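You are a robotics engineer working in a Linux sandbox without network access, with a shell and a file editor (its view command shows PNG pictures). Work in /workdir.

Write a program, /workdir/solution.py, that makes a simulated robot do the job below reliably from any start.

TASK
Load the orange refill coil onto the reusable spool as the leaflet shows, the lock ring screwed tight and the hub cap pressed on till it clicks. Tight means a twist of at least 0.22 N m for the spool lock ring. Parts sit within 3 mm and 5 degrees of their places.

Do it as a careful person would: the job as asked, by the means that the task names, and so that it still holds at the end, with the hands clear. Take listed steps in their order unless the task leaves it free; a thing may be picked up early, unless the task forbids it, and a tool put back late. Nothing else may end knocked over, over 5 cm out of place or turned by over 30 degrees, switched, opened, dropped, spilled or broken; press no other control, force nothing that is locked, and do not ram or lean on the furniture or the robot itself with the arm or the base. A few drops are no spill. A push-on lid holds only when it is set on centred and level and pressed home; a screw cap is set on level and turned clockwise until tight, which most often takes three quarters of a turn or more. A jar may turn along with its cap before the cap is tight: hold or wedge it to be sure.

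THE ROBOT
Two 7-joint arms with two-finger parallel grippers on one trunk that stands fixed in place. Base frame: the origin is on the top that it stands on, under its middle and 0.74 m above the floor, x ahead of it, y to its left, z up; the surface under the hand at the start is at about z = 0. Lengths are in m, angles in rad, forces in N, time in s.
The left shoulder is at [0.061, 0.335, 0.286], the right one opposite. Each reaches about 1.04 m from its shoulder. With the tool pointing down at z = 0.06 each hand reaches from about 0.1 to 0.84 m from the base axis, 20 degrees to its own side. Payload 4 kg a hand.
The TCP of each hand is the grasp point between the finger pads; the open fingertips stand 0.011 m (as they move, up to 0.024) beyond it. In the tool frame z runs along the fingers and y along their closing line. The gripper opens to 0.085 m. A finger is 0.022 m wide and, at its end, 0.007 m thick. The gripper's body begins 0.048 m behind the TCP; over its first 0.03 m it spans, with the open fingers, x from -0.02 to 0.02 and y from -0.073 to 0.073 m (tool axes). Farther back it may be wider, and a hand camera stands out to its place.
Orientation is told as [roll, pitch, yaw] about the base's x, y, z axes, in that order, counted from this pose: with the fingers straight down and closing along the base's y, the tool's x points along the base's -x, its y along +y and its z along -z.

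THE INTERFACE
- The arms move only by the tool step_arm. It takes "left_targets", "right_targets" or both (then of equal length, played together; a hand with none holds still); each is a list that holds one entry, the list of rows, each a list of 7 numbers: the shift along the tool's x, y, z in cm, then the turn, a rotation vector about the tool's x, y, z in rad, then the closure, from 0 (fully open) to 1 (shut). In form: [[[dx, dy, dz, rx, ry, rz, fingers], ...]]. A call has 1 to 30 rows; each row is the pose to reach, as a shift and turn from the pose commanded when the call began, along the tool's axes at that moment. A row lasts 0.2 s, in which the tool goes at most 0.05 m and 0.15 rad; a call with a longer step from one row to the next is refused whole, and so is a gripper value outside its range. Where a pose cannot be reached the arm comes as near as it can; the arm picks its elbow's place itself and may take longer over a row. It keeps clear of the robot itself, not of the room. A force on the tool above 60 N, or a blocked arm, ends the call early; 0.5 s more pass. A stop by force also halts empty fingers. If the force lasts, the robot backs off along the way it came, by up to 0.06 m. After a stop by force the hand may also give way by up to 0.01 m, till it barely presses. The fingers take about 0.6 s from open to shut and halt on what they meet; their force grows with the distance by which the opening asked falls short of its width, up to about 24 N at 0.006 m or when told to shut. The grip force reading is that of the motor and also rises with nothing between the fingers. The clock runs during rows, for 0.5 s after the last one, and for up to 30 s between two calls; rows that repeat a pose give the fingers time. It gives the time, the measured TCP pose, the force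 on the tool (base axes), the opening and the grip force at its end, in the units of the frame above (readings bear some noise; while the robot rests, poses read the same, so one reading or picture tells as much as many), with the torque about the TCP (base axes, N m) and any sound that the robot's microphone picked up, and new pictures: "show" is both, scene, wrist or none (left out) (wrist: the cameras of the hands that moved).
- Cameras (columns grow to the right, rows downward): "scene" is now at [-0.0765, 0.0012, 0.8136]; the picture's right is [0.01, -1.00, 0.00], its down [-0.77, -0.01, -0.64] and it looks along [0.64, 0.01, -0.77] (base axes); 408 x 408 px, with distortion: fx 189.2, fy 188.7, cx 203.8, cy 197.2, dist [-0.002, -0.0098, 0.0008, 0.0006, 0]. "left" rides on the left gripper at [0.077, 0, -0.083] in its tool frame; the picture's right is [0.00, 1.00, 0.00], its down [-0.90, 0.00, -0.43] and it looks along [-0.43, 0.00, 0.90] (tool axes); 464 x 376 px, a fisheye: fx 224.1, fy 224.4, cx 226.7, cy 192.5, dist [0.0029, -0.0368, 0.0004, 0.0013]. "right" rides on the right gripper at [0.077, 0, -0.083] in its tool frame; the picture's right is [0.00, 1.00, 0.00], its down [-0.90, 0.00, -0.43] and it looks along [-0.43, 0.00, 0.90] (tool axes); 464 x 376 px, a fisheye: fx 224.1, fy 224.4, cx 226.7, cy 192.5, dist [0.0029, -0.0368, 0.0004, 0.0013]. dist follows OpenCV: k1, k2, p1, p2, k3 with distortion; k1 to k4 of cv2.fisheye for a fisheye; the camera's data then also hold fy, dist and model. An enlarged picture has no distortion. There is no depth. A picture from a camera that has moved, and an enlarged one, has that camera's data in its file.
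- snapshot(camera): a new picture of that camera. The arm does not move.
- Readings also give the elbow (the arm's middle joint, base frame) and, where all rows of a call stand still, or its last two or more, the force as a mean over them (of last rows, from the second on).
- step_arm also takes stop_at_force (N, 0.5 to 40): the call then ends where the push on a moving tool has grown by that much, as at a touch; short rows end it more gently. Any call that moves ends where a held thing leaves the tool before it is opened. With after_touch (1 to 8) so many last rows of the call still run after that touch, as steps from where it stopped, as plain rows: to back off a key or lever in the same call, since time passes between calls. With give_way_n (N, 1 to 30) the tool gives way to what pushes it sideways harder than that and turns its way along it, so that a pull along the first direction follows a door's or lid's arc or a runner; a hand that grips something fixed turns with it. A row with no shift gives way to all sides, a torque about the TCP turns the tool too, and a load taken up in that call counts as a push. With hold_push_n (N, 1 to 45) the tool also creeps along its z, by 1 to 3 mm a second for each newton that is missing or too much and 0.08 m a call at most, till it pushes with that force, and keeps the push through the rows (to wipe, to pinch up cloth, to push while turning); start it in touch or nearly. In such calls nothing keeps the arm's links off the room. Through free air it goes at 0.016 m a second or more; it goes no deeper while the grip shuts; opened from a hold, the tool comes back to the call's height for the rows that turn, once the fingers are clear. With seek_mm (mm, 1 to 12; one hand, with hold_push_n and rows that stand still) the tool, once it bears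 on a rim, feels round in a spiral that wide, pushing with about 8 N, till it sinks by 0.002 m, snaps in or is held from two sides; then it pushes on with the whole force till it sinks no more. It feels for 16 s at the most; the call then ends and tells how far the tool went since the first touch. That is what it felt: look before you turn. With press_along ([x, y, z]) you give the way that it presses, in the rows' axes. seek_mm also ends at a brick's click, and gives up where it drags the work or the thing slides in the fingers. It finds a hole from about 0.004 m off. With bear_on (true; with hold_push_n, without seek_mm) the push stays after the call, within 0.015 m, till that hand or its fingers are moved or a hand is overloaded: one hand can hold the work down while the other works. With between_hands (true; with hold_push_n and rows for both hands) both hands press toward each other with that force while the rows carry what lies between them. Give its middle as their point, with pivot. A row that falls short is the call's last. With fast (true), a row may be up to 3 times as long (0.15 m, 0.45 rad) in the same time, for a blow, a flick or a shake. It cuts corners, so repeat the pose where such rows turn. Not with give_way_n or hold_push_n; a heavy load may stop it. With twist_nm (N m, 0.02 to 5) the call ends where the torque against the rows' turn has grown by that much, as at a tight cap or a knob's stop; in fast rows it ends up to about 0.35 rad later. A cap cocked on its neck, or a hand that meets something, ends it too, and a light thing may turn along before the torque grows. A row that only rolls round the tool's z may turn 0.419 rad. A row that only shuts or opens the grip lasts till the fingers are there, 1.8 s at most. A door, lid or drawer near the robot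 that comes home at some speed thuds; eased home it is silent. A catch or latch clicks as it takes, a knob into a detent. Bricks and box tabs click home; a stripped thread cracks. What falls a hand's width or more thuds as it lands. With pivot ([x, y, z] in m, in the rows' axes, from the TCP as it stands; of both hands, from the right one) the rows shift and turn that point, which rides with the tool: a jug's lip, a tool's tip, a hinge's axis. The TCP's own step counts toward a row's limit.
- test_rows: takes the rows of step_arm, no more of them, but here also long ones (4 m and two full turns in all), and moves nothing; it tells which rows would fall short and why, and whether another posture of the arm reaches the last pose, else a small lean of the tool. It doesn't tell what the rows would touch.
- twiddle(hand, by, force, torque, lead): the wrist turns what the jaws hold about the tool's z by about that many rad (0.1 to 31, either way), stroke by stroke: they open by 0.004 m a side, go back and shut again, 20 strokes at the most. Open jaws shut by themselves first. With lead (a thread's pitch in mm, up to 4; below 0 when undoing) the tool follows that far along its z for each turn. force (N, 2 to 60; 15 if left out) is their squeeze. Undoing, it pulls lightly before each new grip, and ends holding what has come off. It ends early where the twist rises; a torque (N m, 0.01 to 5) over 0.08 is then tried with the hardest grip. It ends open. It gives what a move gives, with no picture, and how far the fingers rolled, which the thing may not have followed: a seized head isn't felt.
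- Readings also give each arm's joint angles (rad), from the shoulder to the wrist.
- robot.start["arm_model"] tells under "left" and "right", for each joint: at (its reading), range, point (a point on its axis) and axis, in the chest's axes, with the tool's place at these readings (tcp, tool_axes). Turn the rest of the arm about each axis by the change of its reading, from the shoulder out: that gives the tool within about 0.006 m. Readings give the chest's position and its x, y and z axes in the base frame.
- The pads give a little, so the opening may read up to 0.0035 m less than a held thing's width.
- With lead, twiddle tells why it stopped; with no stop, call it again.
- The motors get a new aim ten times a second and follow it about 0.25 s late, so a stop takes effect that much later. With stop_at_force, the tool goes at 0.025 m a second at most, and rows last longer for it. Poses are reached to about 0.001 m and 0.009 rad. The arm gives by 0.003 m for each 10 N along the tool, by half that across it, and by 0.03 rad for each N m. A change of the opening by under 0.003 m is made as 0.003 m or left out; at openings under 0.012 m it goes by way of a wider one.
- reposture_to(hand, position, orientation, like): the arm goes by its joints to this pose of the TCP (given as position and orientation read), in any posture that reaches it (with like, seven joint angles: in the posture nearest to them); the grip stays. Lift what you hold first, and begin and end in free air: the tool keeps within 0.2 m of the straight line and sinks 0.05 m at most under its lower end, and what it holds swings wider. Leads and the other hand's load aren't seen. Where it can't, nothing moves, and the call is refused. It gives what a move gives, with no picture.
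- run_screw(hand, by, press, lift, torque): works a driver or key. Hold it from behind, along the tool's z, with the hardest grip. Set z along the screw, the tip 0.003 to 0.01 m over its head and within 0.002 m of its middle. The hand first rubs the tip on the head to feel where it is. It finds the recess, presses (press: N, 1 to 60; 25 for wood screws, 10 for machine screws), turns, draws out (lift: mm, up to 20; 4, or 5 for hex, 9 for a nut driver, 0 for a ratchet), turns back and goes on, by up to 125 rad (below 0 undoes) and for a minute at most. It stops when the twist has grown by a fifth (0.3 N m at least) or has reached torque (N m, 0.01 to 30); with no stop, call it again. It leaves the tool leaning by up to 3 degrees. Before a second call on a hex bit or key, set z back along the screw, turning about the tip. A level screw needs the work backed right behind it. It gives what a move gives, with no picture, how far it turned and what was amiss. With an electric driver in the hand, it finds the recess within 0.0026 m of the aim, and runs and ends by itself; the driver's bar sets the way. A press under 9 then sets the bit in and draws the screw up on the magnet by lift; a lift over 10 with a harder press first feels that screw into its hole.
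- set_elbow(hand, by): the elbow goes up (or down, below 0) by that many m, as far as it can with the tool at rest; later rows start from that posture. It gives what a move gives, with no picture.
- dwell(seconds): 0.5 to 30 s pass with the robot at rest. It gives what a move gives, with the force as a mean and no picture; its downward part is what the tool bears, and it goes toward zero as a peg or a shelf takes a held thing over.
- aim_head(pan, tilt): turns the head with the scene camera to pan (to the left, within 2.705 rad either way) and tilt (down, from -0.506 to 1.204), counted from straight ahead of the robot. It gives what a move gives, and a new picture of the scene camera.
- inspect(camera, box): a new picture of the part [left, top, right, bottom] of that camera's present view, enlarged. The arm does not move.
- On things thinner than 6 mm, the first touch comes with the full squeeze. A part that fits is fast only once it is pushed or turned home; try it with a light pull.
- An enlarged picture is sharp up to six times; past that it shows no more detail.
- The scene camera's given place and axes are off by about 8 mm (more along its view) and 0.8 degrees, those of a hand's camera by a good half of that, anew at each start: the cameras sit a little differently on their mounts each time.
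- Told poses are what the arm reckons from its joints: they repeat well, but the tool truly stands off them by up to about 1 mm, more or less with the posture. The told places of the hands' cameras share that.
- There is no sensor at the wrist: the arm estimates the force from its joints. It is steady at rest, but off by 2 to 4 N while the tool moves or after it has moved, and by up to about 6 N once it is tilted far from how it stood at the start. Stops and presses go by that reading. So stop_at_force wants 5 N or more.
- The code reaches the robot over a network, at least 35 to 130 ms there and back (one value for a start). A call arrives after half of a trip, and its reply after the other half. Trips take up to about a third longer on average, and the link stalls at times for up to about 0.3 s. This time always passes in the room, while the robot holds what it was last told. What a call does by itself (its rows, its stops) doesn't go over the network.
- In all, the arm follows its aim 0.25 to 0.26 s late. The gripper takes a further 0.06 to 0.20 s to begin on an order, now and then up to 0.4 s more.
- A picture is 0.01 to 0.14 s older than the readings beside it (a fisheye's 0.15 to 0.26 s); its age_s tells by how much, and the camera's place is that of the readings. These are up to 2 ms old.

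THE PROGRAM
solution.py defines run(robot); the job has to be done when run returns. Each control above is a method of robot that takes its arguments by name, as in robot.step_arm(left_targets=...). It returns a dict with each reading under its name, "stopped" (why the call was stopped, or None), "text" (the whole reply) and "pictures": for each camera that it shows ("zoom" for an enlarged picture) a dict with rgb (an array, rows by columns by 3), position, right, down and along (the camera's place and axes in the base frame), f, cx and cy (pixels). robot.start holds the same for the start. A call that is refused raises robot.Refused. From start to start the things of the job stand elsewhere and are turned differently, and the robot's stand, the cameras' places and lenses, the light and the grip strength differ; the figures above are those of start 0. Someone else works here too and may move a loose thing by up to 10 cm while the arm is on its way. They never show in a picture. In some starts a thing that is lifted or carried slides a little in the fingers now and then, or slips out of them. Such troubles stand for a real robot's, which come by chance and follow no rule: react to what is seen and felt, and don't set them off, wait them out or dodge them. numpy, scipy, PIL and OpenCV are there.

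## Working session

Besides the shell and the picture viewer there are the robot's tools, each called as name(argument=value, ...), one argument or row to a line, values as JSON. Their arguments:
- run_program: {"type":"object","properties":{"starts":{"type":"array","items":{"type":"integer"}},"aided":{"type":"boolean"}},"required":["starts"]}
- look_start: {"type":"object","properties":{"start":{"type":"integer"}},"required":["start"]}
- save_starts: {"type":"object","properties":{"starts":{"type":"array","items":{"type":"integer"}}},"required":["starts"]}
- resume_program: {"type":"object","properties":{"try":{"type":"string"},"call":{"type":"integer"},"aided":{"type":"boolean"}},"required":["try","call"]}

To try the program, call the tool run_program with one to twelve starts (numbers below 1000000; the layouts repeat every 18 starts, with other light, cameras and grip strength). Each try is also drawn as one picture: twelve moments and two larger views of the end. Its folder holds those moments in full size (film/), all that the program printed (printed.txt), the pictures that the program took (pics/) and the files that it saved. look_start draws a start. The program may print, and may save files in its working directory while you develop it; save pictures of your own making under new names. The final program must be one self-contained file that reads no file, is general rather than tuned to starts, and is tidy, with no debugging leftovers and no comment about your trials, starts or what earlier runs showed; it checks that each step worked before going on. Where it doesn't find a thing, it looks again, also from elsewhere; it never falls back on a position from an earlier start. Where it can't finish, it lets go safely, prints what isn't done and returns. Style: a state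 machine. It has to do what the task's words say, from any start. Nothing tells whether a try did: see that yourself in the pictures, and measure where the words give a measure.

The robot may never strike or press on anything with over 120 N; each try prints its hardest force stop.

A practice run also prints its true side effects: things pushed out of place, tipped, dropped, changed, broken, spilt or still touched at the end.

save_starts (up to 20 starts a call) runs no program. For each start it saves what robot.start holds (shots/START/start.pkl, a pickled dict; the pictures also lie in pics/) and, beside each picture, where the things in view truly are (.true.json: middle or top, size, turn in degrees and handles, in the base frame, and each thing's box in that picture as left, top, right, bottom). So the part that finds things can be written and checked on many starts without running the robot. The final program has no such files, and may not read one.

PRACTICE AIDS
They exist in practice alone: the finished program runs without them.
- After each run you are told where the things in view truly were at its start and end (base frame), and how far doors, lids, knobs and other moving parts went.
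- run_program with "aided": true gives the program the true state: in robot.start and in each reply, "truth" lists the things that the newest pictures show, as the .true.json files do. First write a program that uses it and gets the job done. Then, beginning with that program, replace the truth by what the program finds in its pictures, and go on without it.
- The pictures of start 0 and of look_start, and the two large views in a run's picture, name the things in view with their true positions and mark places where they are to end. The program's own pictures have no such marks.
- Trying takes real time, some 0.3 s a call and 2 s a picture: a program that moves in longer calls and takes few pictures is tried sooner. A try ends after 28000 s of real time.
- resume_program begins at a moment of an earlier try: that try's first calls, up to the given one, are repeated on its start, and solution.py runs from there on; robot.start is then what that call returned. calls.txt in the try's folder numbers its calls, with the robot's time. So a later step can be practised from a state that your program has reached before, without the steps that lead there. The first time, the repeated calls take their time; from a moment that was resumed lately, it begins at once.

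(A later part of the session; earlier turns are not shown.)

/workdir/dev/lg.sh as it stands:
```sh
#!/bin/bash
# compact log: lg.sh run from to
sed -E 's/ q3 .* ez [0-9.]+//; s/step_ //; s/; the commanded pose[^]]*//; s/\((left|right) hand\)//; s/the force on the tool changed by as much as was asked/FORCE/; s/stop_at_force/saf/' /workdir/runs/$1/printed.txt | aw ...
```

View /workdir/runs/012_start1/film.png

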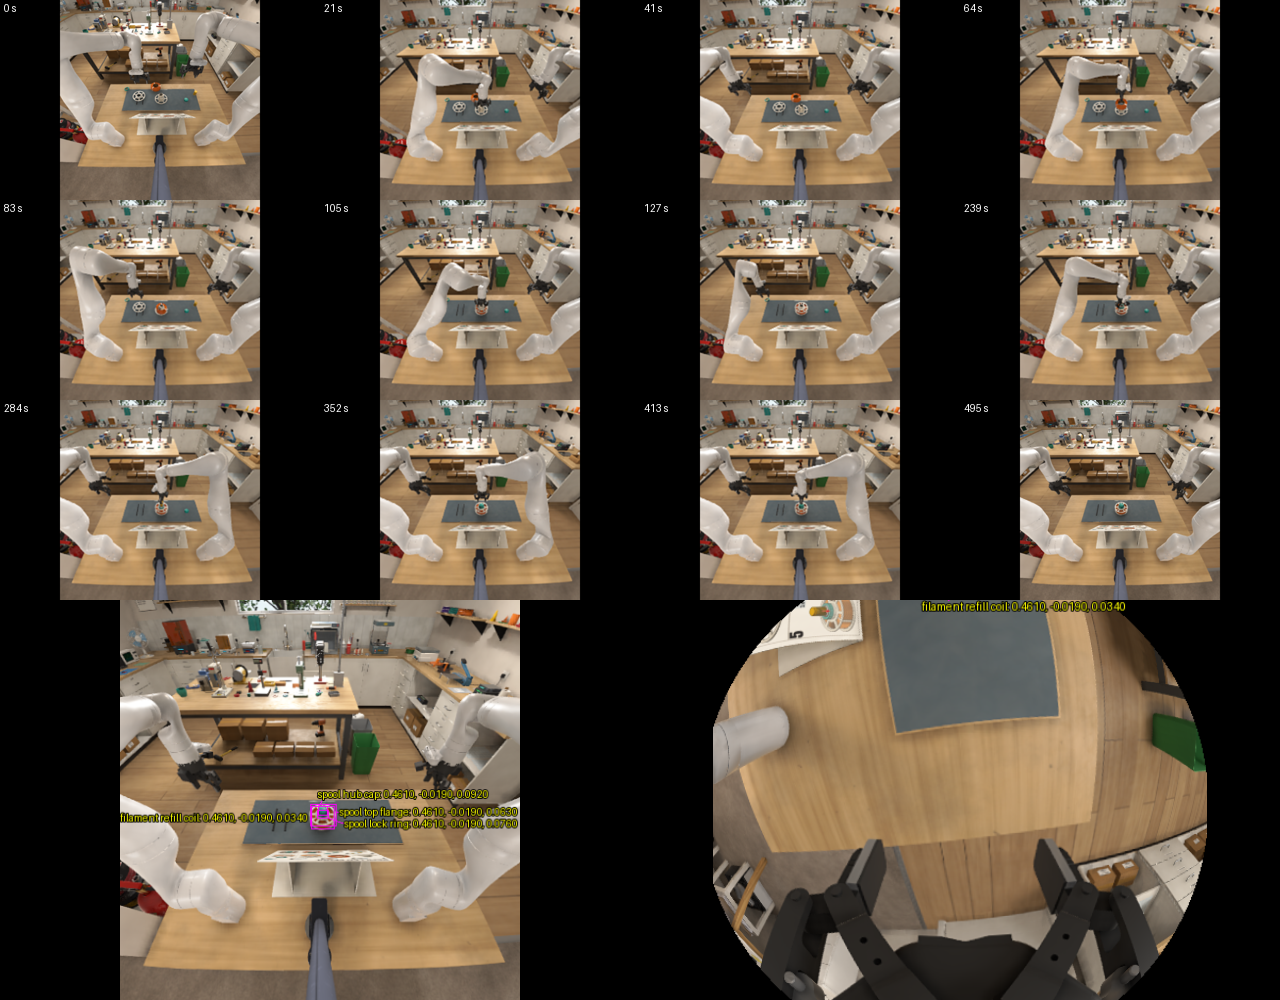

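```bash
cd /workdir; cat > dev/st.sh <<'E'
#!/bin/bash
# states, fits, setbacks, sounds only
/workdir/dev/lg.sh "$@" | grep -E "^(==|#|[a-zA-Z])|heard|left the tool|FORCE|blocked|twidd|test" | grep -v "^== \(check\|carry\|find_part\|pick\|fit_\)" | sed -E 's/ mid \[[^]]*\]//; s/spool body/body/; s/desiccant //; s/refill //' | cut -c1-${W:-170}
E
chmod +x dev/st.sh; dev/st.sh 012_start6 0 200; echo ------; dev/st.sh 012_start13 0 235
```

```text
== find_spool (coil) after call 0
== measure_part (coil) after call 27
# best 1.9s coil [0.5491 -0.1614 0.0084] tilt 0.74 (-0.56 -0.47) yaw 71.57 q 0.64 [0] TRUE [0.549, -0.162, 0.03] yaw 161.0 tilt 0
# take it cost 0.00 of best 0.00 twist, lean (0.5819050508172983, array([ 0.0083, -0.0098,  0.    ]))
# pick coil [0.5486 -0.1612 0.0087] tilt 0.71 (-0.05 -0.70) yaw 71.43 q 0.86 [1] TRUE [0.549, -0.162, 0.05] yaw 161.0 tilt 0
# pick coil [0.5488 -0.1614 0.0084] tilt 0.71 (-0.20 -0.68) yaw 71.53 q 0.69 [2] TRUE [0.549, -0.162, 0.05] yaw 161.0 tilt 0
# measure_grip coil [0.5096 0.0292 0.0969] tilt 0.23 (0.14 0.18) yaw 119.64 q 0.71 [3] TRUE [0.51, 0.029, 0.119] yaw -151.0 tilt 1
# survey body [0.5106 0.0308 0.0090] tilt 0.00 (-0.00 -0.00) yaw 0.20 q 0.98 [4] TRUE [0.51, 0.031, 0.048] yaw 90.0 tilt 0
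# best 0.2s coil [0.5104 0.0315 0.0136] tilt 0.82 (-0.37 -0.73) yaw -122.30 q 0.68 [5] TRUE [0.51, 0.031, 0.034] yaw -153.0 tilt 0
== measure_part (top flange) after call 54
# best 0.2s top flange [0.6443 0.1821 0.0091] tilt 0.23 (0.16 0.17) yaw 2.03 q 0.79 [6] TRUE [0.644, 0.182, 0.016] yaw -88.0 tilt 0
# take it cost 0.03 of best 0.03 twist, lean (0.06445080853089635, array([-0.003 ,  0.0028,  0.    ]))
# pick top flange [0.6441 0.1821 0.0085] tilt 0.23 (-0.16 0.16) yaw 1.98 q 0.86 [7] TRUE [0.644, 0.182, 0.036] yaw -88.0 tilt 0
# pick top flange [0.6441 0.1822 0.0088] tilt 0.12 (0.12 0.00) yaw 1.98 q 0.80 [8] TRUE [0.644, 0.182, 0.036] yaw -88.0 tilt 0
# measure_grip top flange [0.5107 0.0304 0.0977] tilt 0.10 (0.09 -0.05) yaw 0.11 q 0.77 [9] TRUE [0.511, 0.031, 0.105] yaw -90.0 tilt 0
# survey body [0.5106 0.0303 0.0090] tilt 0.00 (-0.00 0.00) yaw 0.20 q 0.68 [10] TRUE [0.51, 0.031, 0.048] yaw 90.0 tilt 0
# survey body [0.5114 0.0314 0.0081] tilt 0.92 (-0.71 -0.59) yaw 2.51 q 0.79 [11] TRUE [0.51, 0.031, 0.048] yaw 90.0 tilt 0
# best 0.2s top flange [0.5110 0.0300 0.0555] tilt 0.33 (0.13 -0.30) yaw 0.21 q 0.70 [12] TRUE [0.511, 0.03, 0.063] yaw -90.0 tilt 0
== measure_part (lock ring) after call 82
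# best 0.1s lock ring [0.4869 0.1474 0.0076] tilt 0.76 (0.41 -0.64) yaw 5.10 q 0.90 [13] TRUE [0.487, 0.147, 0.015] yaw -6.0 tilt 0
# take it cost 0.62 of best 0.62 twist, lean (-0.18565544165456238, array([ 0.0112,  0.0072, -0.    ]))
# pick lock ring [0.4873 0.1469 0.0090] tilt 0.21 (-0.04 -0.21) yaw 5.27 q 0.85 [14] TRUE [0.487, 0.147, 0.035] yaw -6.0 tilt 0
# pick lock ring [0.4869 0.1473 0.0077] tilt 0.41 (0.17 -0.37) yaw 1.72 q 0.83 [15] TRUE [0.487, 0.147, 0.035] yaw -6.0 tilt 0
# measure_grip lock ring [0.5105 0.0292 0.0975] tilt 0.95 (-0.80 -0.50) yaw 12.34 q 0.97 [16] TRUE [0.51, 0.029, 0.103] yaw 5.0 tilt 1
== tighten (lock ring) after call 102
  104 twidd l t=195.1 [0.5103, 0.0307, 0.0947] [0.003, -0.012, -0.876] F [0.7, 0.4, -0.1] T [-0.02, 0.08, 0.06] w 0.0691 {'by': np.float64(28.62447481470002), 'force': 20
  105 twidd l t=220.7 [0.5107, 0.0313, 0.0939] [-0.011, -0.014, 0.181] F [0.0, 0.0, -0.8] T [-0.15, 0.19, -0.07] w 0.0696 {'by': np.float64(14.31247481470002), 'force': 2
# survey body [0.5103 0.0322 0.0090] tilt 0.00 (-0.00 -0.00) yaw 2.51 q 0.99 [17] TRUE [0.51, 0.032, 0.048] yaw 89.0 tilt 0
# best 0.1s lock ring [0.5101 0.0323 0.0690] tilt 0.79 (-0.45 -0.64) yaw 11.68 q 0.95 [18] TRUE [0.51, 0.032, 0.076] yaw -4.0 tilt 0
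== measure_part (capsule) after call 122
# best 0.1s capsule [0.5343 -0.2681 0.0097] tilt 0.06 (0.01 -0.06) yaw 3.80 q 1.00 [19] TRUE [0.534, -0.268, 0.035] yaw 63.0 tilt 0
# take it cost 0.00 of best 0.00 twist, lean (-1.3713237246184988, array([ 0.0011,  0.0002, -0.    ]))
# pick capsule [0.5340 -0.2680 0.0090] tilt 0.10 (-0.03 0.09) yaw 3.66 q 0.97 [20] TRUE [0.534, -0.267, 0.055] yaw 63.0 tilt 1
# pick capsule [0.5342 -0.2681 0.0096] tilt 0.11 (0.10 -0.05) yaw 1.76 q 0.99 [21] TRUE [0.534, -0.267, 0.055] yaw 63.0 tilt 1
# measure_grip capsule [0.5092 0.0329 0.0917] tilt 4.40 (-3.22 2.99) yaw 13.00 q 0.86 [22] TRUE [0.51, 0.033, 0.121] yaw 74.0 tilt 0
# survey body [0.5103 0.0318 0.0090] tilt 0.00 (0.00 0.00) yaw 2.51 q 0.85 [23] TRUE [0.511, 0.031, 0.048] yaw 90.0 tilt 0
# best 0.1s capsule [0.5068 0.0350 0.0429] tilt 5.60 (4.20 -3.69) yaw 11.75 q 0.92 [24] TRUE [0.51, 0.032, 0.068] yaw 74.0 tilt 0
capsule: it does not sit on the spool
== recover (capsule) after call 148
# survey body [0.5105 0.0312 0.0090] tilt 0.00 (-0.00 -0.00) yaw 2.51 q 0.96 [25] TRUE [0.511, 0.031, 0.048] yaw 90.0 tilt 0
== measure_part (capsule) after call 157
# best 0.1s capsule [0.5092 0.0326 0.0412] tilt 1.38 (0.57 -1.26) yaw -0.48 q 0.99 [26] TRUE [0.51, 0.032, 0.068] yaw 74.0 tilt 0
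# survey body [0.5109 0.0313 0.0090] tilt 0.00 (-0.00 -0.00) yaw 2.51 q 0.99 [27] TRUE [0.511, 0.031, 0.048] yaw 90.0 tilt 0
# best 0.1s capsule [0.5076 0.0366 0.0425] tilt 7.34 (3.66 -6.34) yaw 14.06 q 0.88 [28] TRUE [0.51, 0.032, 0.068] yaw 74.0 tilt 0
capsule: it does not sit on the spool
== recover (capsule) after call 167
# survey body [0.5107 0.0308 0.0090] tilt 0.00 (0.00 -0.00) yaw 2.51 q 0.67 [29] TRUE [0.511, 0.031, 0.048] yaw 90.0 tilt 0
# survey body [0.5108 0.0313 0.0065] tilt 0.71 (-0.68 -0.21) yaw 2.51 q 0.94 [30] TRUE [0.511, 0.031, 0.048] yaw 90.0 tilt 0
== measure_part (capsule) after call 176
# best 0.1s capsule [0.5097 0.0325 0.0415] tilt 1.31 (0.07 -1.30) yaw 1.13 q 0.99 [31] TRUE [0.51, 0.032, 0.068] yaw 74.0 tilt 0
# survey body [0.5114 0.0308 0.0090] tilt 0.00 (-0.00 0.00) yaw 2.51 q 0.59 [32] TRUE [0.511, 0.031, 0.048] yaw 90.0 tilt 0
# survey body [0.5115 0.0310 0.0054] tilt 1.28 (-1.28 0.08) yaw 2.50 q 0.62 [33] TRUE [0.511, 0.031, 0.048] yaw 90.0 tilt 0
# best 0.1s capsule [0.5079 0.0230 0.0414] tilt 11.03 (2.31 10.71) yaw 11.82 q 0.72 [34] TRUE [0.51, 0.032, 0.068] yaw 74.0 tilt 0
capsule: it does not sit on the spool
== recover (capsule) after call 186
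# survey body [0.5110 0.0311 0.0090] tilt 0.00 (-0.00 0.00) yaw 2.49 q 0.65 [35] TRUE [0.511, 0.031, 0.048] yaw 90.0 tilt 0
# survey body [0.5110 0.0309 0.0067] tilt 0.95 (-0.94 0.17) yaw 2.48 q 0.69 [36] TRUE [0.511, 0.031, 0.048] yaw 90.0 tilt 0
== measure_part (capsule) after call 195
# best 0.1s capsule [0.5069 0.0354 0.0416] tilt 6.05 (3.64 -4.82) yaw -1.81 q 0.88 [37] TRUE [0.51, 0.032, 0.068] yaw 74.0 tilt 0
# take it cost 3.42 of best 3.42 twist, lean (0.8778639245718445, array([ 0.0843,  0.0637, -0.    ]))
------
== find_spool (coil) after call 0
== measure_part (coil) after call 27
# best 1.9s coil [0.5773 -0.1430 0.0093] tilt 0.48 (-0.44 -0.20) yaw 68.37 q 0.83 [0] TRUE [0.577, -0.143, 0.03] yaw 38.0 tilt 0
# take it cost 0.00 of best 0.00 twist, lean (0.6485424373964075, array([ 0.0034, -0.0077,  0.    ]))
# pick coil [0.5769 -0.1428 0.0087] tilt 0.46 (0.03 -0.46) yaw 68.34 q 0.75 [1] TRUE [0.577, -0.143, 0.05] yaw 38.0 tilt 0
# pick coil [0.5773 -0.1430 0.0091] tilt 0.43 (-0.39 -0.17) yaw 68.39 q 0.77 [2] TRUE [0.577, -0.143, 0.05] yaw 38.0 tilt 0
# measure_grip coil [0.5101 0.0800 0.0967] tilt 0.13 (-0.06 0.11) yaw 120.21 q 0.77 [3] TRUE [0.51, 0.08, 0.117] yaw 90.0 tilt 1
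# survey body [0.5105 0.0803 0.0090] tilt 0.00 (0.00 0.00) yaw 0.07 q 0.77 [4] TRUE [0.511, 0.08, 0.048] yaw 90.0 tilt 0
# survey body [0.5104 0.0803 0.0089] tilt 0.08 (0.06 -0.05) yaw -0.00 q 0.77 [5] TRUE [0.511, 0.08, 0.048] yaw 90.0 tilt 0
# best 0.2s coil [0.5107 0.0800 0.0127] tilt 0.38 (0.13 -0.35) yaw 120.27 q 0.73 [6] TRUE [0.511, 0.08, 0.034] yaw 90.0 tilt 0
== measure_part (top flange) after call 52
# best 0.2s top flange [0.5929 0.2451 0.0148] tilt 5.02 (2.36 -4.43) yaw -17.16 q 0.83 [7] TRUE [0.593, 0.243, 0.022] yaw -107.0 tilt 5
# take it cost 0.03 of best 0.03 twist, lean (-0.2655787777986651, array([ 0.0774,  0.0412, -0.    ]))
# pick top flange [0.5943 0.2454 0.0152] tilt 5.24 (3.63 -3.77) yaw -18.03 q 0.05 [8] TRUE [0.553, 0.218, 0.021] yaw -93.0 tilt 4
== measure_part (top flange) after call 61
# best 0.6s top flange [0.5530 0.2190 0.0135] tilt 4.09 (0.24 -4.08) yaw -3.27 q 0.82 [9] TRUE [0.553, 0.218, 0.021] yaw -93.0 tilt 4
# take it cost 0.27 of best 0.27 twist, lean (-0.17238193648022593, array([ 0.0712,  0.0042, -0.    ]))
# pick top flange [0.5533 0.2192 0.0136] tilt 4.01 (-0.01 -4.01) yaw -3.35 q 0.88 [10] TRUE [0.553, 0.218, 0.041] yaw -93.0 tilt 4
# pick top flange [0.5532 0.2191 0.0137] tilt 4.10 (0.12 -4.09) yaw -3.30 q 0.82 [11] TRUE [0.553, 0.218, 0.041] yaw -93.0 tilt 4
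# measure_grip top flange [0.5097 0.0806 0.0973] tilt 0.09 (-0.08 -0.04) yaw 0.01 q 0.78 [12] TRUE [0.509, 0.08, 0.105] yaw -90.0 tilt 0
# survey body [0.5107 0.0810 0.0090] tilt 0.00 (-0.00 -0.00) yaw 0.04 q 0.99 [13] TRUE [0.511, 0.08, 0.048] yaw 90.0 tilt 0
# best 0.2s top flange [0.5105 0.0806 0.0558] tilt 0.10 (0.09 -0.03) yaw 0.08 q 0.81 [14] TRUE [0.51, 0.08, 0.063] yaw -90.0 tilt 0
== measure_part (lock ring) after call 89
# best 0.1s lock ring [0.6504 0.4403 0.0089] tilt 18.12 (17.82 -0.02) yaw 0.38 q 0.91 [15] TRUE [0.653, 0.439, 0.014] yaw -73.0 tilt 18
# take it cost 0.17 of best 0.17 twist, lean (0.11707233695128183, array([ 0.0003,  0.3163, -0.    ]))
# pick lock ring [0.6503 0.4400 0.0079] tilt 18.79 (18.45 0.03) yaw 0.27 q 0.78 [16] TRUE [0.653, 0.439, 0.034] yaw -74.0 tilt 17
# pick lock ring [0.6502 0.4403 0.0083] tilt 18.54 (18.22 -0.07) yaw -1.18 q 0.73 [17] TRUE [0.653, 0.439, 0.034] yaw -74.0 tilt 17
# measure_grip lock ring [0.5117 0.0811 0.0991] tilt 0.07 (0.07 0.02) yaw 0.01 q 0.97 [18] TRUE [0.511, 0.081, 0.104] yaw -72.0 tilt 1
== tighten (lock ring) after call 110
  112 twidd l t=221.9 [0.5096, 0.0805, 0.0952] [0.01, -0.007, -0.879] F [0.5, -0.9, 0.5] T [0.15, -0.09, 0.1] w 0.0696 {'by': np.float64(27.756175189855576), 'force': 20,
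  113 twidd l t=247.9 [0.5093, 0.0805, 0.0953] [0.004, -0.01, 0.291] F [0.9, 0.3, -0.2] T [0.01, 0.19, 0.16] w 0.0696 {'by': np.float64(13.270175189855575), 'force': 20, 
# survey body [0.5102 0.0796 0.0090] tilt 0.00 (-0.00 -0.00) yaw 0.04 q 0.97 [19] TRUE [0.51, 0.079, 0.048] yaw 89.0 tilt 0
# best 0.1s lock ring [0.5103 0.0797 0.0691] tilt 1.01 (-0.65 -0.77) yaw 0.78 q 0.93 [20] TRUE [0.51, 0.079, 0.076] yaw -82.0 tilt 0
== measure_part (capsule) after call 130
# best 0.9s capsule [0.5700 -0.3284 0.0153] tilt 89.87 (0.11 -57.30) yaw 0.14 q 0.91 [21] TRUE [0.57, -0.354, 0.015] yaw 0.0 tilt 90
# take it cost 3.18 of best 3.18 twist, lean (0.9311888466921348, array([ 0.8704,  0.0017, -0.    ]))
# pick capsule [0.5702 -0.3283 0.0147] tilt 89.81 (0.02 -57.30) yaw 0.06 q 0.86 [22] TRUE [0.57, -0.354, 0.035] yaw 0.0 tilt 90
# pick capsule [0.5700 -0.3284 0.0152] tilt 89.75 (0.15 -57.30) yaw 0.22 q 0.90 [23] TRUE [0.57, -0.354, 0.035] yaw 0.0 tilt 90
== lay_down (capsule) after call 143
# put it down cost 0.73 of best 0.73 twist, lean (1.0128732228518942, array([-0.6957, -0.0587,  0.    ]))
== measure_part (capsule) after call 149
# best 0.1s capsule [0.5635 -0.2761 0.0091] tilt 0.09 (0.09 0.00) yaw 0.36 q 1.00 [24] TRUE [0.564, -0.276, 0.035] yaw 26.0 tilt 0
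# take it cost 0.00 of best 0.00 twist, lean (-0.4434896786288758, array([-0.    ,  0.0016,  0.    ]))
# pick capsule [0.5636 -0.2762 0.0093] tilt 0.10 (-0.10 -0.01) yaw 0.24 q 0.99 [25] TRUE [0.564, -0.276, 0.055] yaw 26.0 tilt 0
# pick capsule [0.5636 -0.2762 0.0093] tilt 0.05 (-0.01 -0.05) yaw 1.12 q 0.93 [26] TRUE [0.564, -0.276, 0.055] yaw 26.0 tilt 0
# measure_grip capsule [0.5101 0.0791 0.0957] tilt 2.62 (-2.62 -0.06) yaw 0.02 q 0.89 [27] TRUE [0.51, 0.08, 0.123] yaw 24.0 tilt 0
# survey body [0.5103 0.0784 0.0090] tilt 0.00 (-0.00 -0.00) yaw 0.04 q 1.00 [28] TRUE [0.51, 0.079, 0.048] yaw 90.0 tilt 0
# best 0.1s capsule [0.5103 0.0803 0.0430] tilt 2.27 (-0.84 -2.11) yaw -0.10 q 0.79 [29] TRUE [0.509, 0.079, 0.068] yaw 24.0 tilt 0
== measure_part (hub cap) after call 179
# best 0.1s hub cap [0.4688 -0.3072 0.0081] tilt 0.55 (0.22 -0.50) yaw 0.59 q 0.99 [30] TRUE [0.469, -0.307, 0.018] yaw 11.0 tilt 0
# take it cost 0.00 of best 0.00 twist, lean (-0.4025683323422804, array([ 0.0088,  0.0039, -0.    ]))
# pick hub cap [0.4691 -0.3068 0.0087] tilt 1.81 (-1.75 -0.46) yaw 0.62 q 0.98 [31] TRUE [0.469, -0.308, 0.038] yaw 11.0 tilt 0
# pick hub cap [0.4689 -0.3070 0.0085] tilt 1.26 (0.13 -1.25) yaw -1.00 q 0.92 [32] TRUE [0.469, -0.308, 0.038] yaw 11.0 tilt 0
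# measure_grip hub cap [0.5109 0.0779 0.1066] tilt 0.11 (-0.00 -0.11) yaw -0.01 q 0.92 [33] TRUE [0.511, 0.078, 0.115] yaw 12.0 tilt 1
== press (hub cap) after call 200
  208 r t=371.8 [0.5109, 0.0779, 0.1246] [-0.002, 0.003, -2.91] F [-7.9, -9.2, 29.5] T [-0.1, 0.41, 0.13] w 0.0  ['heard: snap']
# survey body [0.5104 0.0789 0.0090] tilt 0.00 (-0.00 0.00) yaw 0.04 q 0.95 [34] TRUE [0.51, 0.079, 0.048] yaw 90.0 tilt 0
# check hub cap [0.5103 0.0788 0.0826] tilt 0.57 (0.35 -0.45) yaw 0.17 q 0.93 [35] TRUE [0.51, 0.079, 0.092] yaw 12.0 tilt 0
== press (hub cap) after call 216
# survey body [0.5109 0.0790 0.0090] tilt 0.00 (-0.00 0.00) yaw 0.04 q 0.98 [36] TRUE [0.511, 0.079, 0.048] yaw 90.0 tilt 0
# check hub cap [0.5106 0.0789 0.0821] tilt 0.65 (0.22 -0.62) yaw -0.86 q 0.91 [37] TRUE [0.511, 0.079, 0.092] yaw 12.0 tilt 0
== press (hub cap) after call 232
```

```bash
cd /workdir; dev/st.sh 012_start0 0 300 | grep -v "take it\|# pick"
```

```text
== find_spool (coil) after call 0
== measure_part (coil) after call 27
# best 0.2s coil [0.5378 -0.1301 0.0092] tilt 0.54 (-0.54 -0.02) yaw 65.48 q 0.86 [0] TRUE [0.537, -0.13, 0.03] yaw -84.0 tilt 0
# measure_grip coil [0.5097 0.0305 0.0970] tilt 0.11 (-0.06 -0.09) yaw 120.84 q 0.76 [3] TRUE [0.51, 0.03, 0.117] yaw -29.0 tilt 0
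# survey body [0.5108 0.0300 0.0090] tilt 0.00 (-0.00 -0.00) yaw -0.02 q 0.72 [4] TRUE [0.51, 0.03, 0.048] yaw 90.0 tilt 0
# survey body [0.5112 0.0300 0.0100] tilt 0.39 (-0.31 0.24) yaw 0.21 q 0.87 [5] TRUE [0.51, 0.03, 0.048] yaw 90.0 tilt 0
# best 0.2s coil [0.5108 0.0304 0.0141] tilt 0.51 (-0.27 -0.43) yaw -126.22 q 0.83 [6] TRUE [0.51, 0.03, 0.034] yaw -36.0 tilt 0
== measure_part (top flange) after call 55
# best 0.1s top flange [0.5883 0.1988 0.0150] tilt 5.32 (2.44 -4.72) yaw 89.98 q 0.79 [7] TRUE [0.588, 0.199, 0.022] yaw -180.0 tilt 5
== measure_part (top flange) after call 64
# best 0.6s top flange [0.5370 0.1697 0.0137] tilt 4.15 (0.02 -4.15) yaw 72.42 q 0.80 [9] TRUE [0.536, 0.169, 0.021] yaw 162.0 tilt 4
# measure_grip top flange [0.5099 0.0295 0.0982] tilt 0.49 (-0.30 0.40) yaw 0.16 q 0.72 [12] TRUE [0.51, 0.03, 0.105] yaw 90.0 tilt 1
# survey body [0.5104 0.0298 0.0090] tilt 0.00 (-0.00 -0.00) yaw 0.21 q 1.00 [13] TRUE [0.51, 0.03, 0.048] yaw 90.0 tilt 0
# best 0.2s top flange [0.5105 0.0302 0.0558] tilt 0.13 (0.09 0.09) yaw 0.17 q 0.80 [14] TRUE [0.51, 0.031, 0.063] yaw 90.0 tilt 0
== measure_part (lock ring) after call 92
# best 0.2s lock ring [0.5663 0.3115 0.0102] tilt 0.42 (0.37 0.20) yaw -0.23 q 0.86 [15] TRUE [0.566, 0.312, 0.015] yaw 74.0 tilt 0
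# measure_grip lock ring [0.5099 0.0301 0.0977] tilt 0.21 (-0.05 0.21) yaw -59.59 q 0.99 [18] TRUE [0.509, 0.031, 0.103] yaw 16.0 tilt 0
== tighten (lock ring) after call 112
  115 twidd l t=220.9 [0.5106, 0.0291, 0.0953] [0.004, 0.002, -0.889] F [0.2, 1.1, 0.0] T [0.04, 0.0, -0.21] w 0.0695 {'by': np.float64(27.69794854205602), 'force': 20, '
  116 twidd l t=246.1 [0.5106, 0.0296, 0.095] [0.011, 0.002, 1.288] F [-0.3, 0.6, 0.5] T [0.16, 0.1, -0.13] w 0.0688 {'by': np.float64(12.164948542056022), 'force': 20, '
# survey body [0.5105 0.0301 0.0090] tilt 0.00 (-0.00 -0.00) yaw 0.21 q 0.68 [19] TRUE [0.51, 0.03, 0.048] yaw 89.0 tilt 0
# survey body [0.5108 0.0301 0.0098] tilt 0.41 (-0.21 -0.36) yaw 0.21 q 0.91 [20] TRUE [0.51, 0.03, 0.048] yaw 89.0 tilt 0
# best 0.1s lock ring [0.5105 0.0297 0.0699] tilt 2.34 (-1.96 -1.28) yaw -58.55 q 0.82 [21] TRUE [0.51, 0.03, 0.076] yaw 6.0 tilt 0
== tighten (lock ring) after call 145
  147 twidd l t=293.5 [0.5102, 0.0297, 0.093] [0.002, 0.0, 2.433] F [1.2, 0.0, 0.1] T [0.24, 0.07, -0.27] w 0.0695 {'by': 7.5398223686155035, 'force': 20, 'torque': 0.35,
# survey body [0.5105 0.0288 0.0090] tilt 0.00 (-0.00 -0.00) yaw 0.21 q 0.82 [22] TRUE [0.51, 0.029, 0.048] yaw 89.0 tilt 0
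# best 0.1s lock ring [0.5107 0.0288 0.0702] tilt 0.75 (-0.35 -0.66) yaw -59.50 q 0.90 [23] TRUE [0.51, 0.029, 0.076] yaw 6.0 tilt 0
== measure_part (capsule) after call 164
# best 0.1s capsule [0.5510 -0.3464 0.0087] tilt 0.15 (-0.02 0.15) yaw -1.73 q 1.00 [24] TRUE [0.551, -0.346, 0.035] yaw -87.0 tilt 0
# measure_grip capsule [0.5104 0.0298 0.0928] tilt 5.75 (-4.07 4.06) yaw 0.38 q 0.80 [27] TRUE [0.511, 0.03, 0.123] yaw -79.0 tilt 0
# survey body [0.5108 0.0284 0.0090] tilt 0.00 (-0.00 0.00) yaw 0.22 q 0.76 [28] TRUE [0.51, 0.029, 0.048] yaw 89.0 tilt 0
# survey body [0.5111 0.0286 0.0078] tilt 0.43 (-0.43 -0.05) yaw 0.22 q 1.00 [29] TRUE [0.51, 0.029, 0.048] yaw 89.0 tilt 0
# best 0.1s capsule [0.5113 0.0288 0.0417] tilt 1.65 (-1.54 0.61) yaw 0.12 q 0.79 [30] TRUE [0.51, 0.03, 0.068] yaw -76.0 tilt 0
== measure_part (hub cap) after call 193
# best 0.1s hub cap [0.4950 -0.3145 0.0082] tilt 0.23 (0.20 0.11) yaw 0.13 q 1.00 [31] TRUE [0.495, -0.314, 0.018] yaw -2.0 tilt 0
# measure_grip hub cap [0.5088 0.0297 0.0992] tilt 5.82 (-5.60 -1.56) yaw 0.41 q 0.93 [34] TRUE [0.509, 0.029, 0.113] yaw 0.0 tilt 0
== press (hub cap) after call 216
  225 r t=389.4 [0.5101, 0.0285, 0.1259] [-0.007, 0.0, 2.623] F [-6.6, -5.8, 26.1] T [-0.18, 0.35, -0.01] w 0.0  ['heard: snap']
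# survey body [0.5113 0.0285 0.0090] tilt 0.00 (-0.00 -0.00) yaw 0.22 q 0.97 [35] TRUE [0.511, 0.029, 0.048] yaw 90.0 tilt 0
# check hub cap [0.5110 0.0287 0.0828] tilt 1.02 (-0.04 1.02) yaw 0.12 q 0.91 [36] TRUE [0.511, 0.029, 0.092] yaw 1.0 tilt 0
== press (hub cap) after call 234
# survey body [0.5118 0.0287 0.0090] tilt 0.00 (0.00 -0.00) yaw 0.22 q 0.93 [37] TRUE [0.511, 0.029, 0.048] yaw 90.0 tilt 0
# check hub cap [0.5114 0.0286 0.0819] tilt 1.06 (-0.92 0.52) yaw -1.84 q 0.92 [38] TRUE [0.511, 0.029, 0.092] yaw 1.0 tilt 0
== press (hub cap) after call 250
# survey body [0.5117 0.0287 0.0090] tilt 0.00 (0.00 0.00) yaw 0.22 q 0.38 [39] TRUE [0.511, 0.029, 0.048] yaw 90.0 tilt 0
# survey body [0.5119 0.0284 0.0088] tilt 8.76 (-5.88 6.45) yaw 0.53 q 0.68 [40] TRUE [0.511, 0.029, 0.048] yaw 90.0 tilt 0
# check hub cap [0.5046 0.0362 0.0880] tilt 16.66 (-10.16 12.92) yaw 1.14 q 0.20 [41] TRUE [0.511, 0.029, 0.092] yaw 1.0 tilt 0
hub cap: it does not sit on the spool
== recover (hub cap) after call 266
# survey body [0.5119 0.0290 0.0090] tilt 0.00 (0.00 0.00) yaw 0.19 q 0.23 [42] TRUE [0.511, 0.029, 0.048] yaw 90.0 tilt 0
# survey body [0.5138 0.0287 0.0105] tilt 10.03 (-9.90 1.30) yaw 0.85 q 0.29 [43] TRUE [0.511, 0.029, 0.048] yaw 90.0 tilt 0
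== measure_part (hub cap) after call 275
# best 1.5s hub cap [0.5178 0.0206 0.0645] tilt 25.26 (-12.23 21.18) yaw 2.56 q 0.55 [44] TRUE [0.511, 0.029, 0.092] yaw 1.0 tilt 0
== measure_part (hub cap) after call 284
# best 1.6s hub cap [0.5123 0.0266 0.0758] tilt 118.05 (4.94 -50.33) yaw 5.59 q 0.66 [46] TRUE [0.511, 0.029, 0.092] yaw 1.0 tilt 0
== measure_part (hub cap) after call 293
# best 1.5s hub cap [0.5132 0.0101 0.0668] tilt 63.37 (-4.18 51.05) yaw 9.27 q 0.54 [48] TRUE [0.511, 0.029, 0.092] yaw 1.0 tilt 0
== measure_part (hub cap) after call 299
```

View /workdir/runs/012_start6/fits.png

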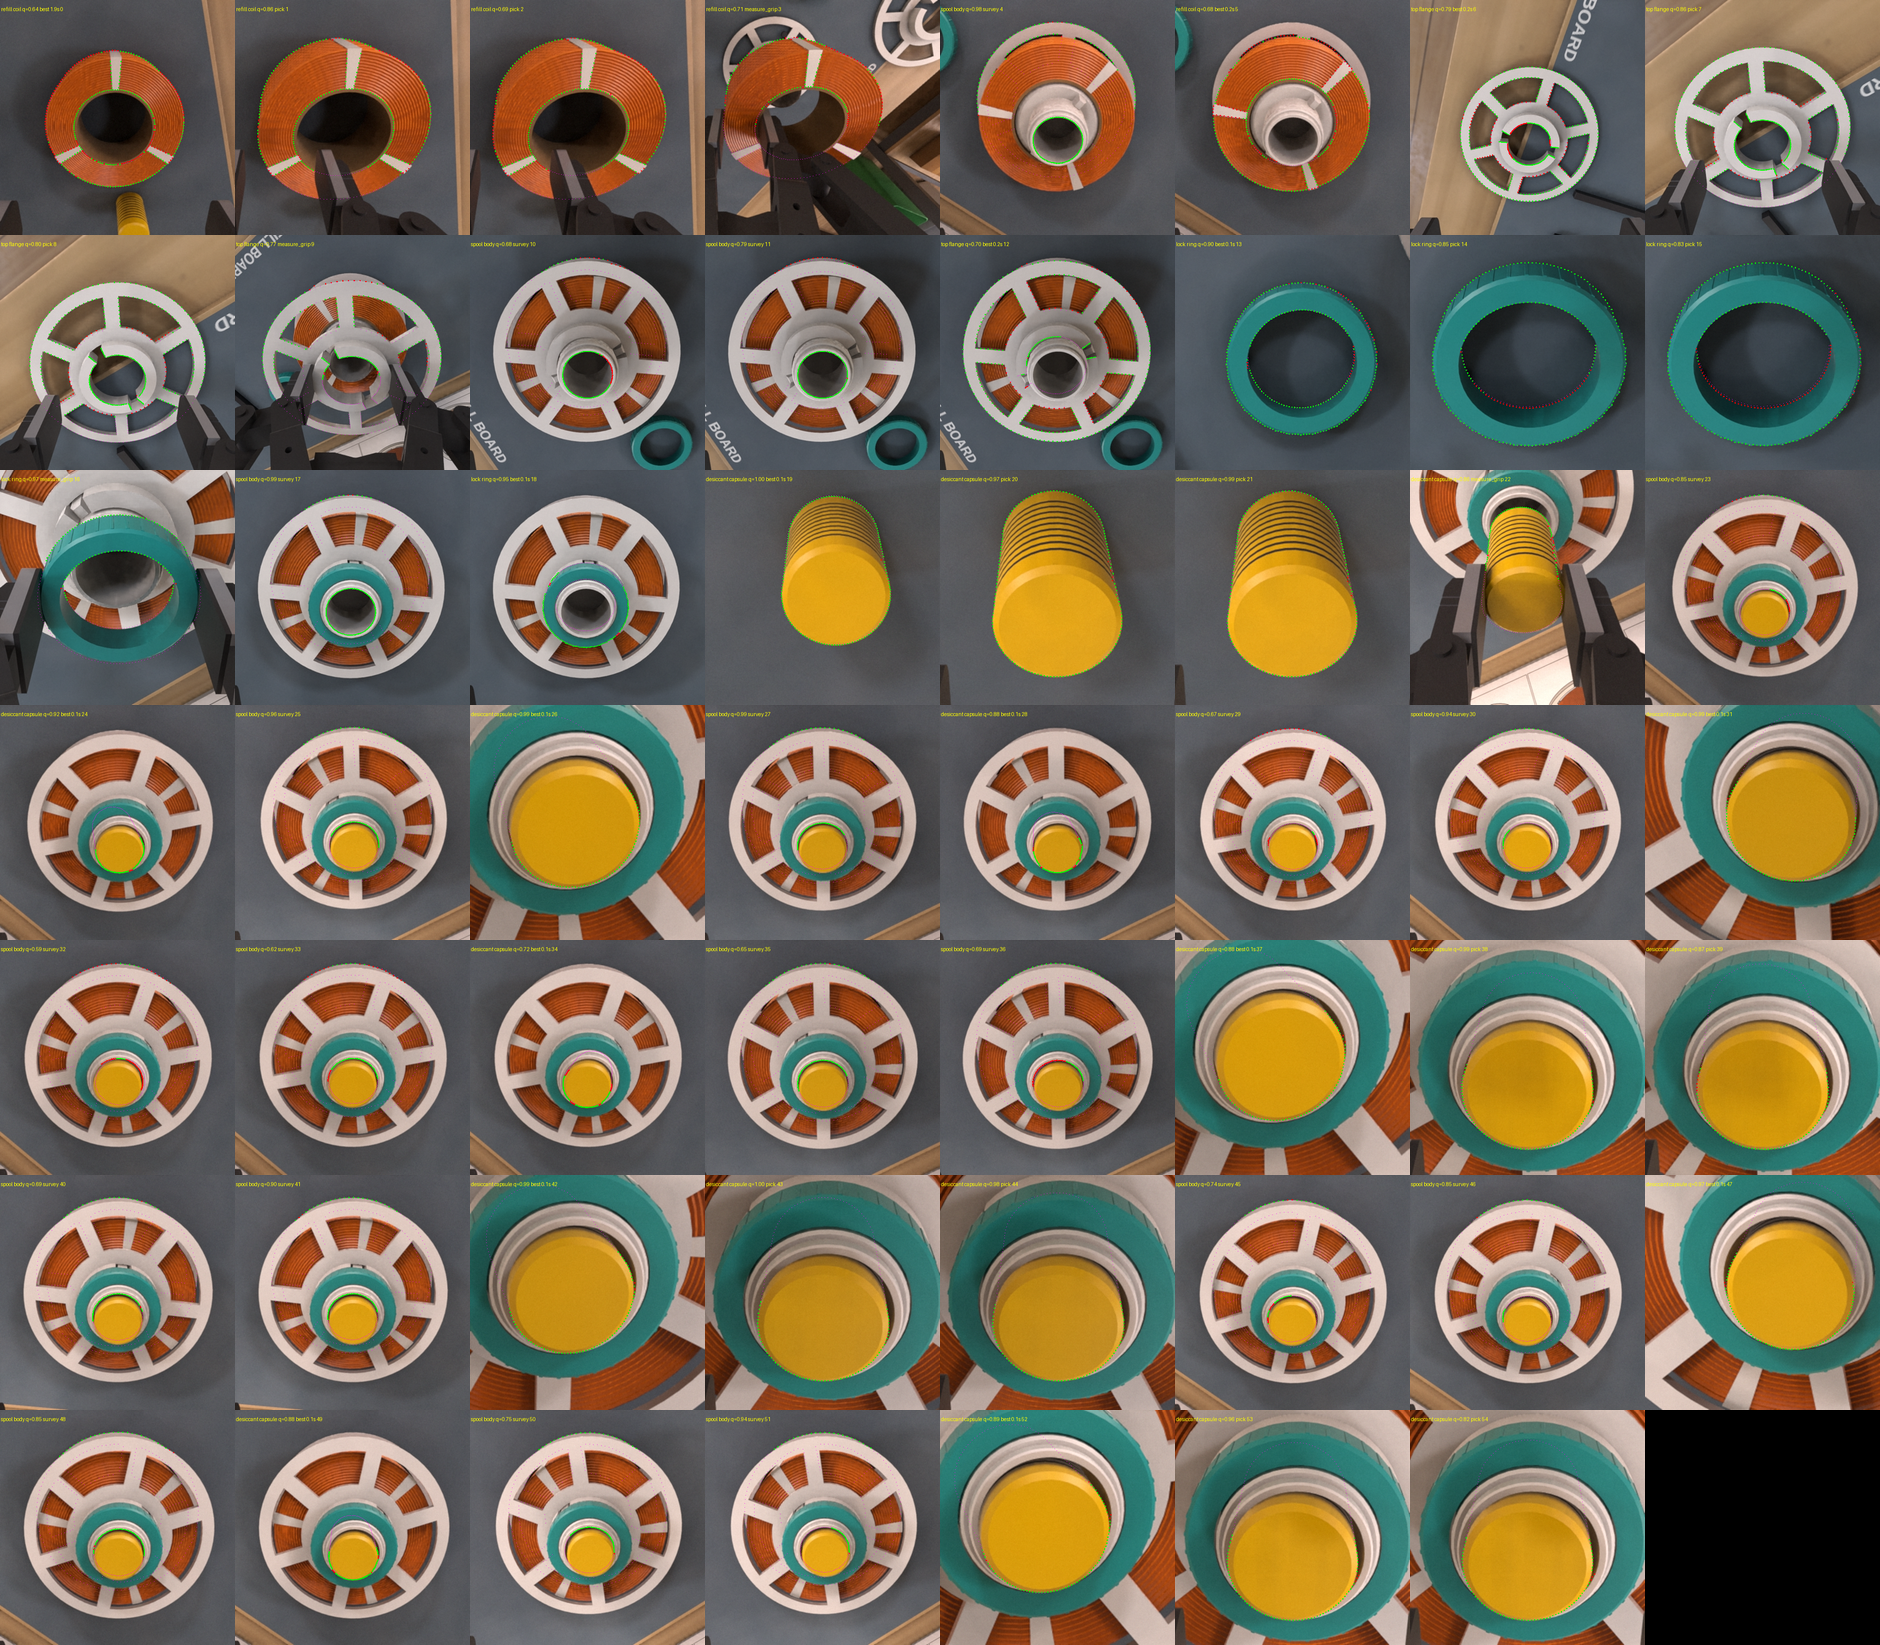

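```bash
cd /workdir; dev/lg.sh 012_start0 112 160 | cut -c1-150; grep -h twidd runs/012_start*/printed.txt | sed -E 's/.*lead.: 2.5\}//' | cut -c1-400
```

```text
  112 l t=155.6 [0.5093, 0.0305, 0.0993] [-0.002, 0.003, 2.066] F [0.5, -3.4, 1.8] T [0.64, -0.01, -0.07] w 0.0684  
== tighten (lock ring) after call 112
  113 l t=156.6 [0.5096, 0.0296, 0.1008] [-0.002, 0.003, 2.066] F [-0.5, -1.8, 0.7] T [0.39, -0.12, -0.13] w 0.0684  
  114 l t=157.6 [0.5105, 0.0297, 0.1004] [0.005, -0.002, 2.077] F [-1.3, 0.1, -0.9] T [0.14, -0.17, -0.03] w 0.0684  
  115 twidd l t=220.9 [0.5106, 0.0291, 0.0953] [0.004, 0.002, -0.889] F [0.2, 1.1, 0.0] T [0.04, 0.0, -0.21] w 0.0695 {'by': np.float64(27.69794854205
  116 twidd l t=246.1 [0.5106, 0.0296, 0.095] [0.011, 0.002, 1.288] F [-0.3, 0.6, 0.5] T [0.16, 0.1, -0.13] w 0.0688 {'by': np.float64(12.164948542056
  117 l t=248.9 [0.5104, 0.0295, 0.0947] [0.007, -0.004, 2.319] F [-0.6, -0.7, 2.0] T [0.29, -0.13, -0.11] w 0.0688  
  118 l t=250.8 [0.5106, 0.0292, 0.0951] [0.007, -0.007, 2.321] F [2.0, -0.6, 0.9] T [0.02, 0.34, 0.09] w 0.0557  
  119 l t=251.8 [0.5103, 0.03, 0.095] [0.007, -0.003, 2.281] F [0.1, -1.5, 0.8] T [0.34, 0.11, 0.42] w 0.056  
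  120 l t=252.8 [0.5101, 0.0301, 0.0949] [0.007, -0.009, 2.216] F [-1.1, 1.4, 0.7] T [0.31, 0.21, 0.31] w 0.056  
  121 l t=253.8 [0.5102, 0.03, 0.0949] [0.009, -0.011, 2.154] F [-2.3, 1.1, -0.5] T [0.29, 0.08, 0.13] w 0.056  
  122 l t=254.7 [0.5104, 0.0297, 0.0949] [0.009, -0.01, 2.091] F [0.0, -0.1, -0.4] T [0.18, 0.06, 0.06] w 0.0557  
  123 l t=255.7 [0.5104, 0.0297, 0.095] [0.01, -0.005, 2.037] F [0.6, 0.0, -0.5] T [-0.02, 0.21, 0.37] w 0.0557  
  124 l t=256.7 [0.5103, 0.0299, 0.095] [0.009, -0.005, 1.975] F [-1.6, 0.0, -0.5] T [0.35, -0.19, 0.38] w 0.056  
  125 l t=257.7 [0.5103, 0.0299, 0.095] [0.008, -0.005, 1.913] F [1.1, -2.0, -0.5] T [0.44, 0.05, 0.07] w 0.056  
  126 l t=258.7 [0.5102, 0.0301, 0.095] [0.007, -0.007, 1.855] F [1.5, 0.0, -0.9] T [0.36, 0.19, 0.25] w 0.0557  
  127 l t=259.7 [0.5103, 0.0301, 0.095] [0.005, -0.007, 1.798] F [1.1, -1.5, 0.0] T [0.31, 0.11, 0.34] w 0.0557  
  128 l t=260.7 [0.5103, 0.0306, 0.0951] [0.012, -0.003, 1.738] F [1.4, -0.1, 2.0] T [0.49, 0.65, 0.45] w 0.056  
  129 l t=261.7 [0.5108, 0.0289, 0.0952] [0.011, -0.005, 1.672] F [2.4, -1.3, 0.7] T [0.34, 0.3, 0.33] w 0.056  
  130 l t=262.7 [0.5108, 0.0299, 0.0951] [0.009, -0.005, 1.611] F [1.4, 0.1, 0.1] T [0.12, 0.14, 0.21] w 0.056  
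  131 l t=263.6 [0.5107, 0.0297, 0.0952] [0.007, -0.005, 1.553] F [1.7, 0.2, 0.6] T [0.2, 0.1, 0.3] w 0.0557  
  132 l t=264.6 [0.5109, 0.0303, 0.0953] [0.012, 0.004, 1.494] F [2.3, 0.3, -0.4] T [0.13, 0.44, 0.33] w 0.0557  
  133 l t=265.6 [0.5108, 0.03, 0.0953] [0.01, 0.004, 1.438] F [0.3, 0.3, 0.8] T [0.2, 0.0, 0.34] w 0.056  
  134 l t=266.6 [0.5109, 0.0299, 0.0953] [0.009, 0.002, 1.369] F [-0.8, 0.5, 2.4] T [0.07, -0.25, 0.2] w 0.056  
  135 l t=267.6 [0.5108, 0.0299, 0.0954] [0.009, 0.002, 1.314] F [0.9, 0.2, 0.4] T [0.09, 0.08, 0.11] w 0.0557  
  136 l t=268.6 [0.511, 0.0302, 0.0954] [0.007, 0.002, 1.26] F [-1.1, 0.8, 1.3] T [0.0, -0.11, 0.3] w 0.0557  
  137 l t=269.6 [0.5109, 0.03, 0.0954] [0.007, 0.002, 1.197] F [-0.9, -0.2, 0.4] T [0.06, -0.13, 0.3] w 0.056  
  138 l t=270.6 [0.5111, 0.0303, 0.0955] [0.01, 0.004, 1.136] F [-1.9, 0.4, -1.3] T [-0.03, -0.4, 0.29] w 0.056  
  139 l t=271.6 [0.5112, 0.0303, 0.0954] [0.009, 0.002, 1.131] F [-2.2, 1.5, 0.2] T [0.04, -0.38, 0.12] w 0.056  
  140 l t=272.9 [0.5109, 0.0299, 0.0954] [0.009, 0.002, 1.122] F [-2.0, 0.4, -1.7] T [0.07, -0.36, -0.1] w 0.068  
  141 l t=274.7 [0.5109, 0.0293, 0.17] [0.009, 0.002, 1.122] F [0.8, -0.1, -0.7] T [0.18, 0.08, -0.13] w 0.068  
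== check (lock ring) after call 141
  142 l t=275.7 [0.5107, 0.03, 0.2001] [0.0, -0.002, 1.122] F [1.0, -1.6, 0.5] T [0.43, 0.09, -0.25] w 0.0847  
  144 l t=278.6 [0.5104, 0.0295, 0.1997] [0.003, 0.0, 2.522] F [1.8, 2.0, -0.8] T [-0.03, 0.33, -0.23] w 0.0847  
# survey spool body [0.5105 0.0301 0.0090] tilt 0.00 (-0.00 -0.00) yaw 0.21 mid [0.5105 0.0301 0.048 ] q 0.68 [19] TRUE [0.51, 0.03, 0.048] yaw 89.0 t
# survey spool body [0.5108 0.0301 0.0098] tilt 0.41 (-0.21 -0.36) yaw 0.21 mid [0.5106 0.0298 0.0488] q 0.91 [20] TRUE [0.51, 0.03, 0.048] yaw 89.0 t
# best 0.1s lock ring [0.5105 0.0297 0.0699] tilt 2.34 (-1.96 -1.28) yaw -58.55 mid [0.5103 0.0296 0.0759] q 0.82 [21] TRUE [0.51, 0.03, 0.076] yaw 6.
== tighten (lock ring) after call 145
  146 l t=281.9 [0.5105, 0.03, 0.0928] [0.003, 0.0, 2.52] F [0.6, -0.9, 1.3] T [0.26, 0.07, 0.08] w 0.068  
  147 twidd l t=293.5 [0.5102, 0.0297, 0.093] [0.002, 0.0, 2.433] F [1.2, 0.0, 0.1] T [0.24, 0.07, -0.27] w 0.0695 {'by': 7.5398223686155035, 'force':
  148 l t=296.3 [0.51, 0.0295, 0.0928] [0.002, 0.0, 2.468] F [1.1, -1.0, 0.6] T [0.26, 0.01, -0.21] w 0.0695  
  149 l t=298.2 [0.5103, 0.0295, 0.0931] [0.002, 0.002, 2.464] F [1.3, -2.4, 0.2] T [0.61, -0.08, -0.41] w 0.056  
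  150 l t=299.2 [0.5102, 0.0295, 0.093] [0.002, 0.002, 2.419] F [0.6, -1.1, 0.6] T [0.3, -0.06, 0.16] w 0.056  
  151 l t=300.2 [0.5102, 0.0295, 0.093] [0.002, 0.002, 2.359] F [0.8, -0.9, 1.2] T [0.19, 0.13, 0.3] w 0.0557  
  152 l t=301.2 [0.5104, 0.0293, 0.093] [0.002, 0.002, 2.302] F [0.9, -1.5, -0.1] T [0.42, 0.08, 0.42] w 0.0557  
  153 l t=302.2 [0.5104, 0.0293, 0.093] [0.0, 0.002, 2.244] F [-1.0, 1.1, 0.5] T [0.07, -0.17, 0.54] w 0.056  
  154 l t=303.2 [0.5105, 0.0293, 0.093] [0.0, 0.002, 2.178] F [0.3, -0.2, 0.5] T [0.36, 0.0, 0.22] w 0.056  
  155 l t=304.0 [0.5104, 0.0293, 0.093] [-0.002, 0.002, 2.173] F [0.2, -0.1, 0.2] T [0.52, -0.15, 0.06] w 0.056  
  156 l t=305.2 [0.5104, 0.0293, 0.0929] [-0.002, 0.002, 2.164] F [0.7, -0.1, 0.3] T [0.44, 0.06, -0.1] w 0.068  
  157 l t=307.0 [0.5099, 0.0295, 0.17] [-0.002, 0.004, 2.164] F [-0.5, -0.8, -0.6] T [0.28, -0.12, -0.28] w 0.068  
== check (lock ring) after call 157
  158 l t=308.0 [0.5107, 0.0299, 0.2004] [-0.002, 0.004, 2.164] F [0.4, 0.4, -0.2] T [0.24, -0.06, -0.07] w 0.0851  
  160 l t=310.9 [0.5103, 0.0299, 0.2001] [0.0, 0.002, -2.718] F [1.3, -1.7, -1.7] T [0.48, 0.14, -0.07] w 0.0851  
# survey spool body [0.5105 0.0288 0.0090] tilt 0.00 (-0.00 -0.00) yaw 0.21 mid [0.5105 0.0288 0.048 ] q 0.82 [22] TRUE [0.51, 0.029, 0.048] yaw 89.0 
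# best 0.1s lock ring [0.5107 0.0288 0.0702] tilt 0.75 (-0.35 -0.66) yaw -59.50 mid [0.5106 0.0288 0.0762] q 0.90 [23] TRUE [0.51, 0.029, 0.076] yaw 6
== find_part (desiccant capsule) after call 161
 ['fingers rolled: 15.533', 'strokes: 6']
 ['fingers rolled: 1.658', 'strokes: 3', 'stopped: the twist at the wrist rose to the torque asked for']
 ['fingers rolled: 0.017', 'strokes: 2', 'stopped: the twist at the wrist rose to the torque asked for']
 ['fingers rolled: 15.184', 'strokes: 6']
 ['fingers rolled: 2.094', 'strokes: 3', 'stopped: the twist at the wrist rose to the torque asked for']
 ['fingers rolled: 14.486', 'strokes: 6']
 ['fingers rolled: 2.513', 'strokes: 3', 'stopped: the twist at the wrist rose to the torque asked for']
 ['fingers rolled: 14.312', 'strokes: 6']
 ['fingers rolled: 2.513', 'strokes: 3', 'stopped: the twist at the wrist rose to the torque asked for']
```

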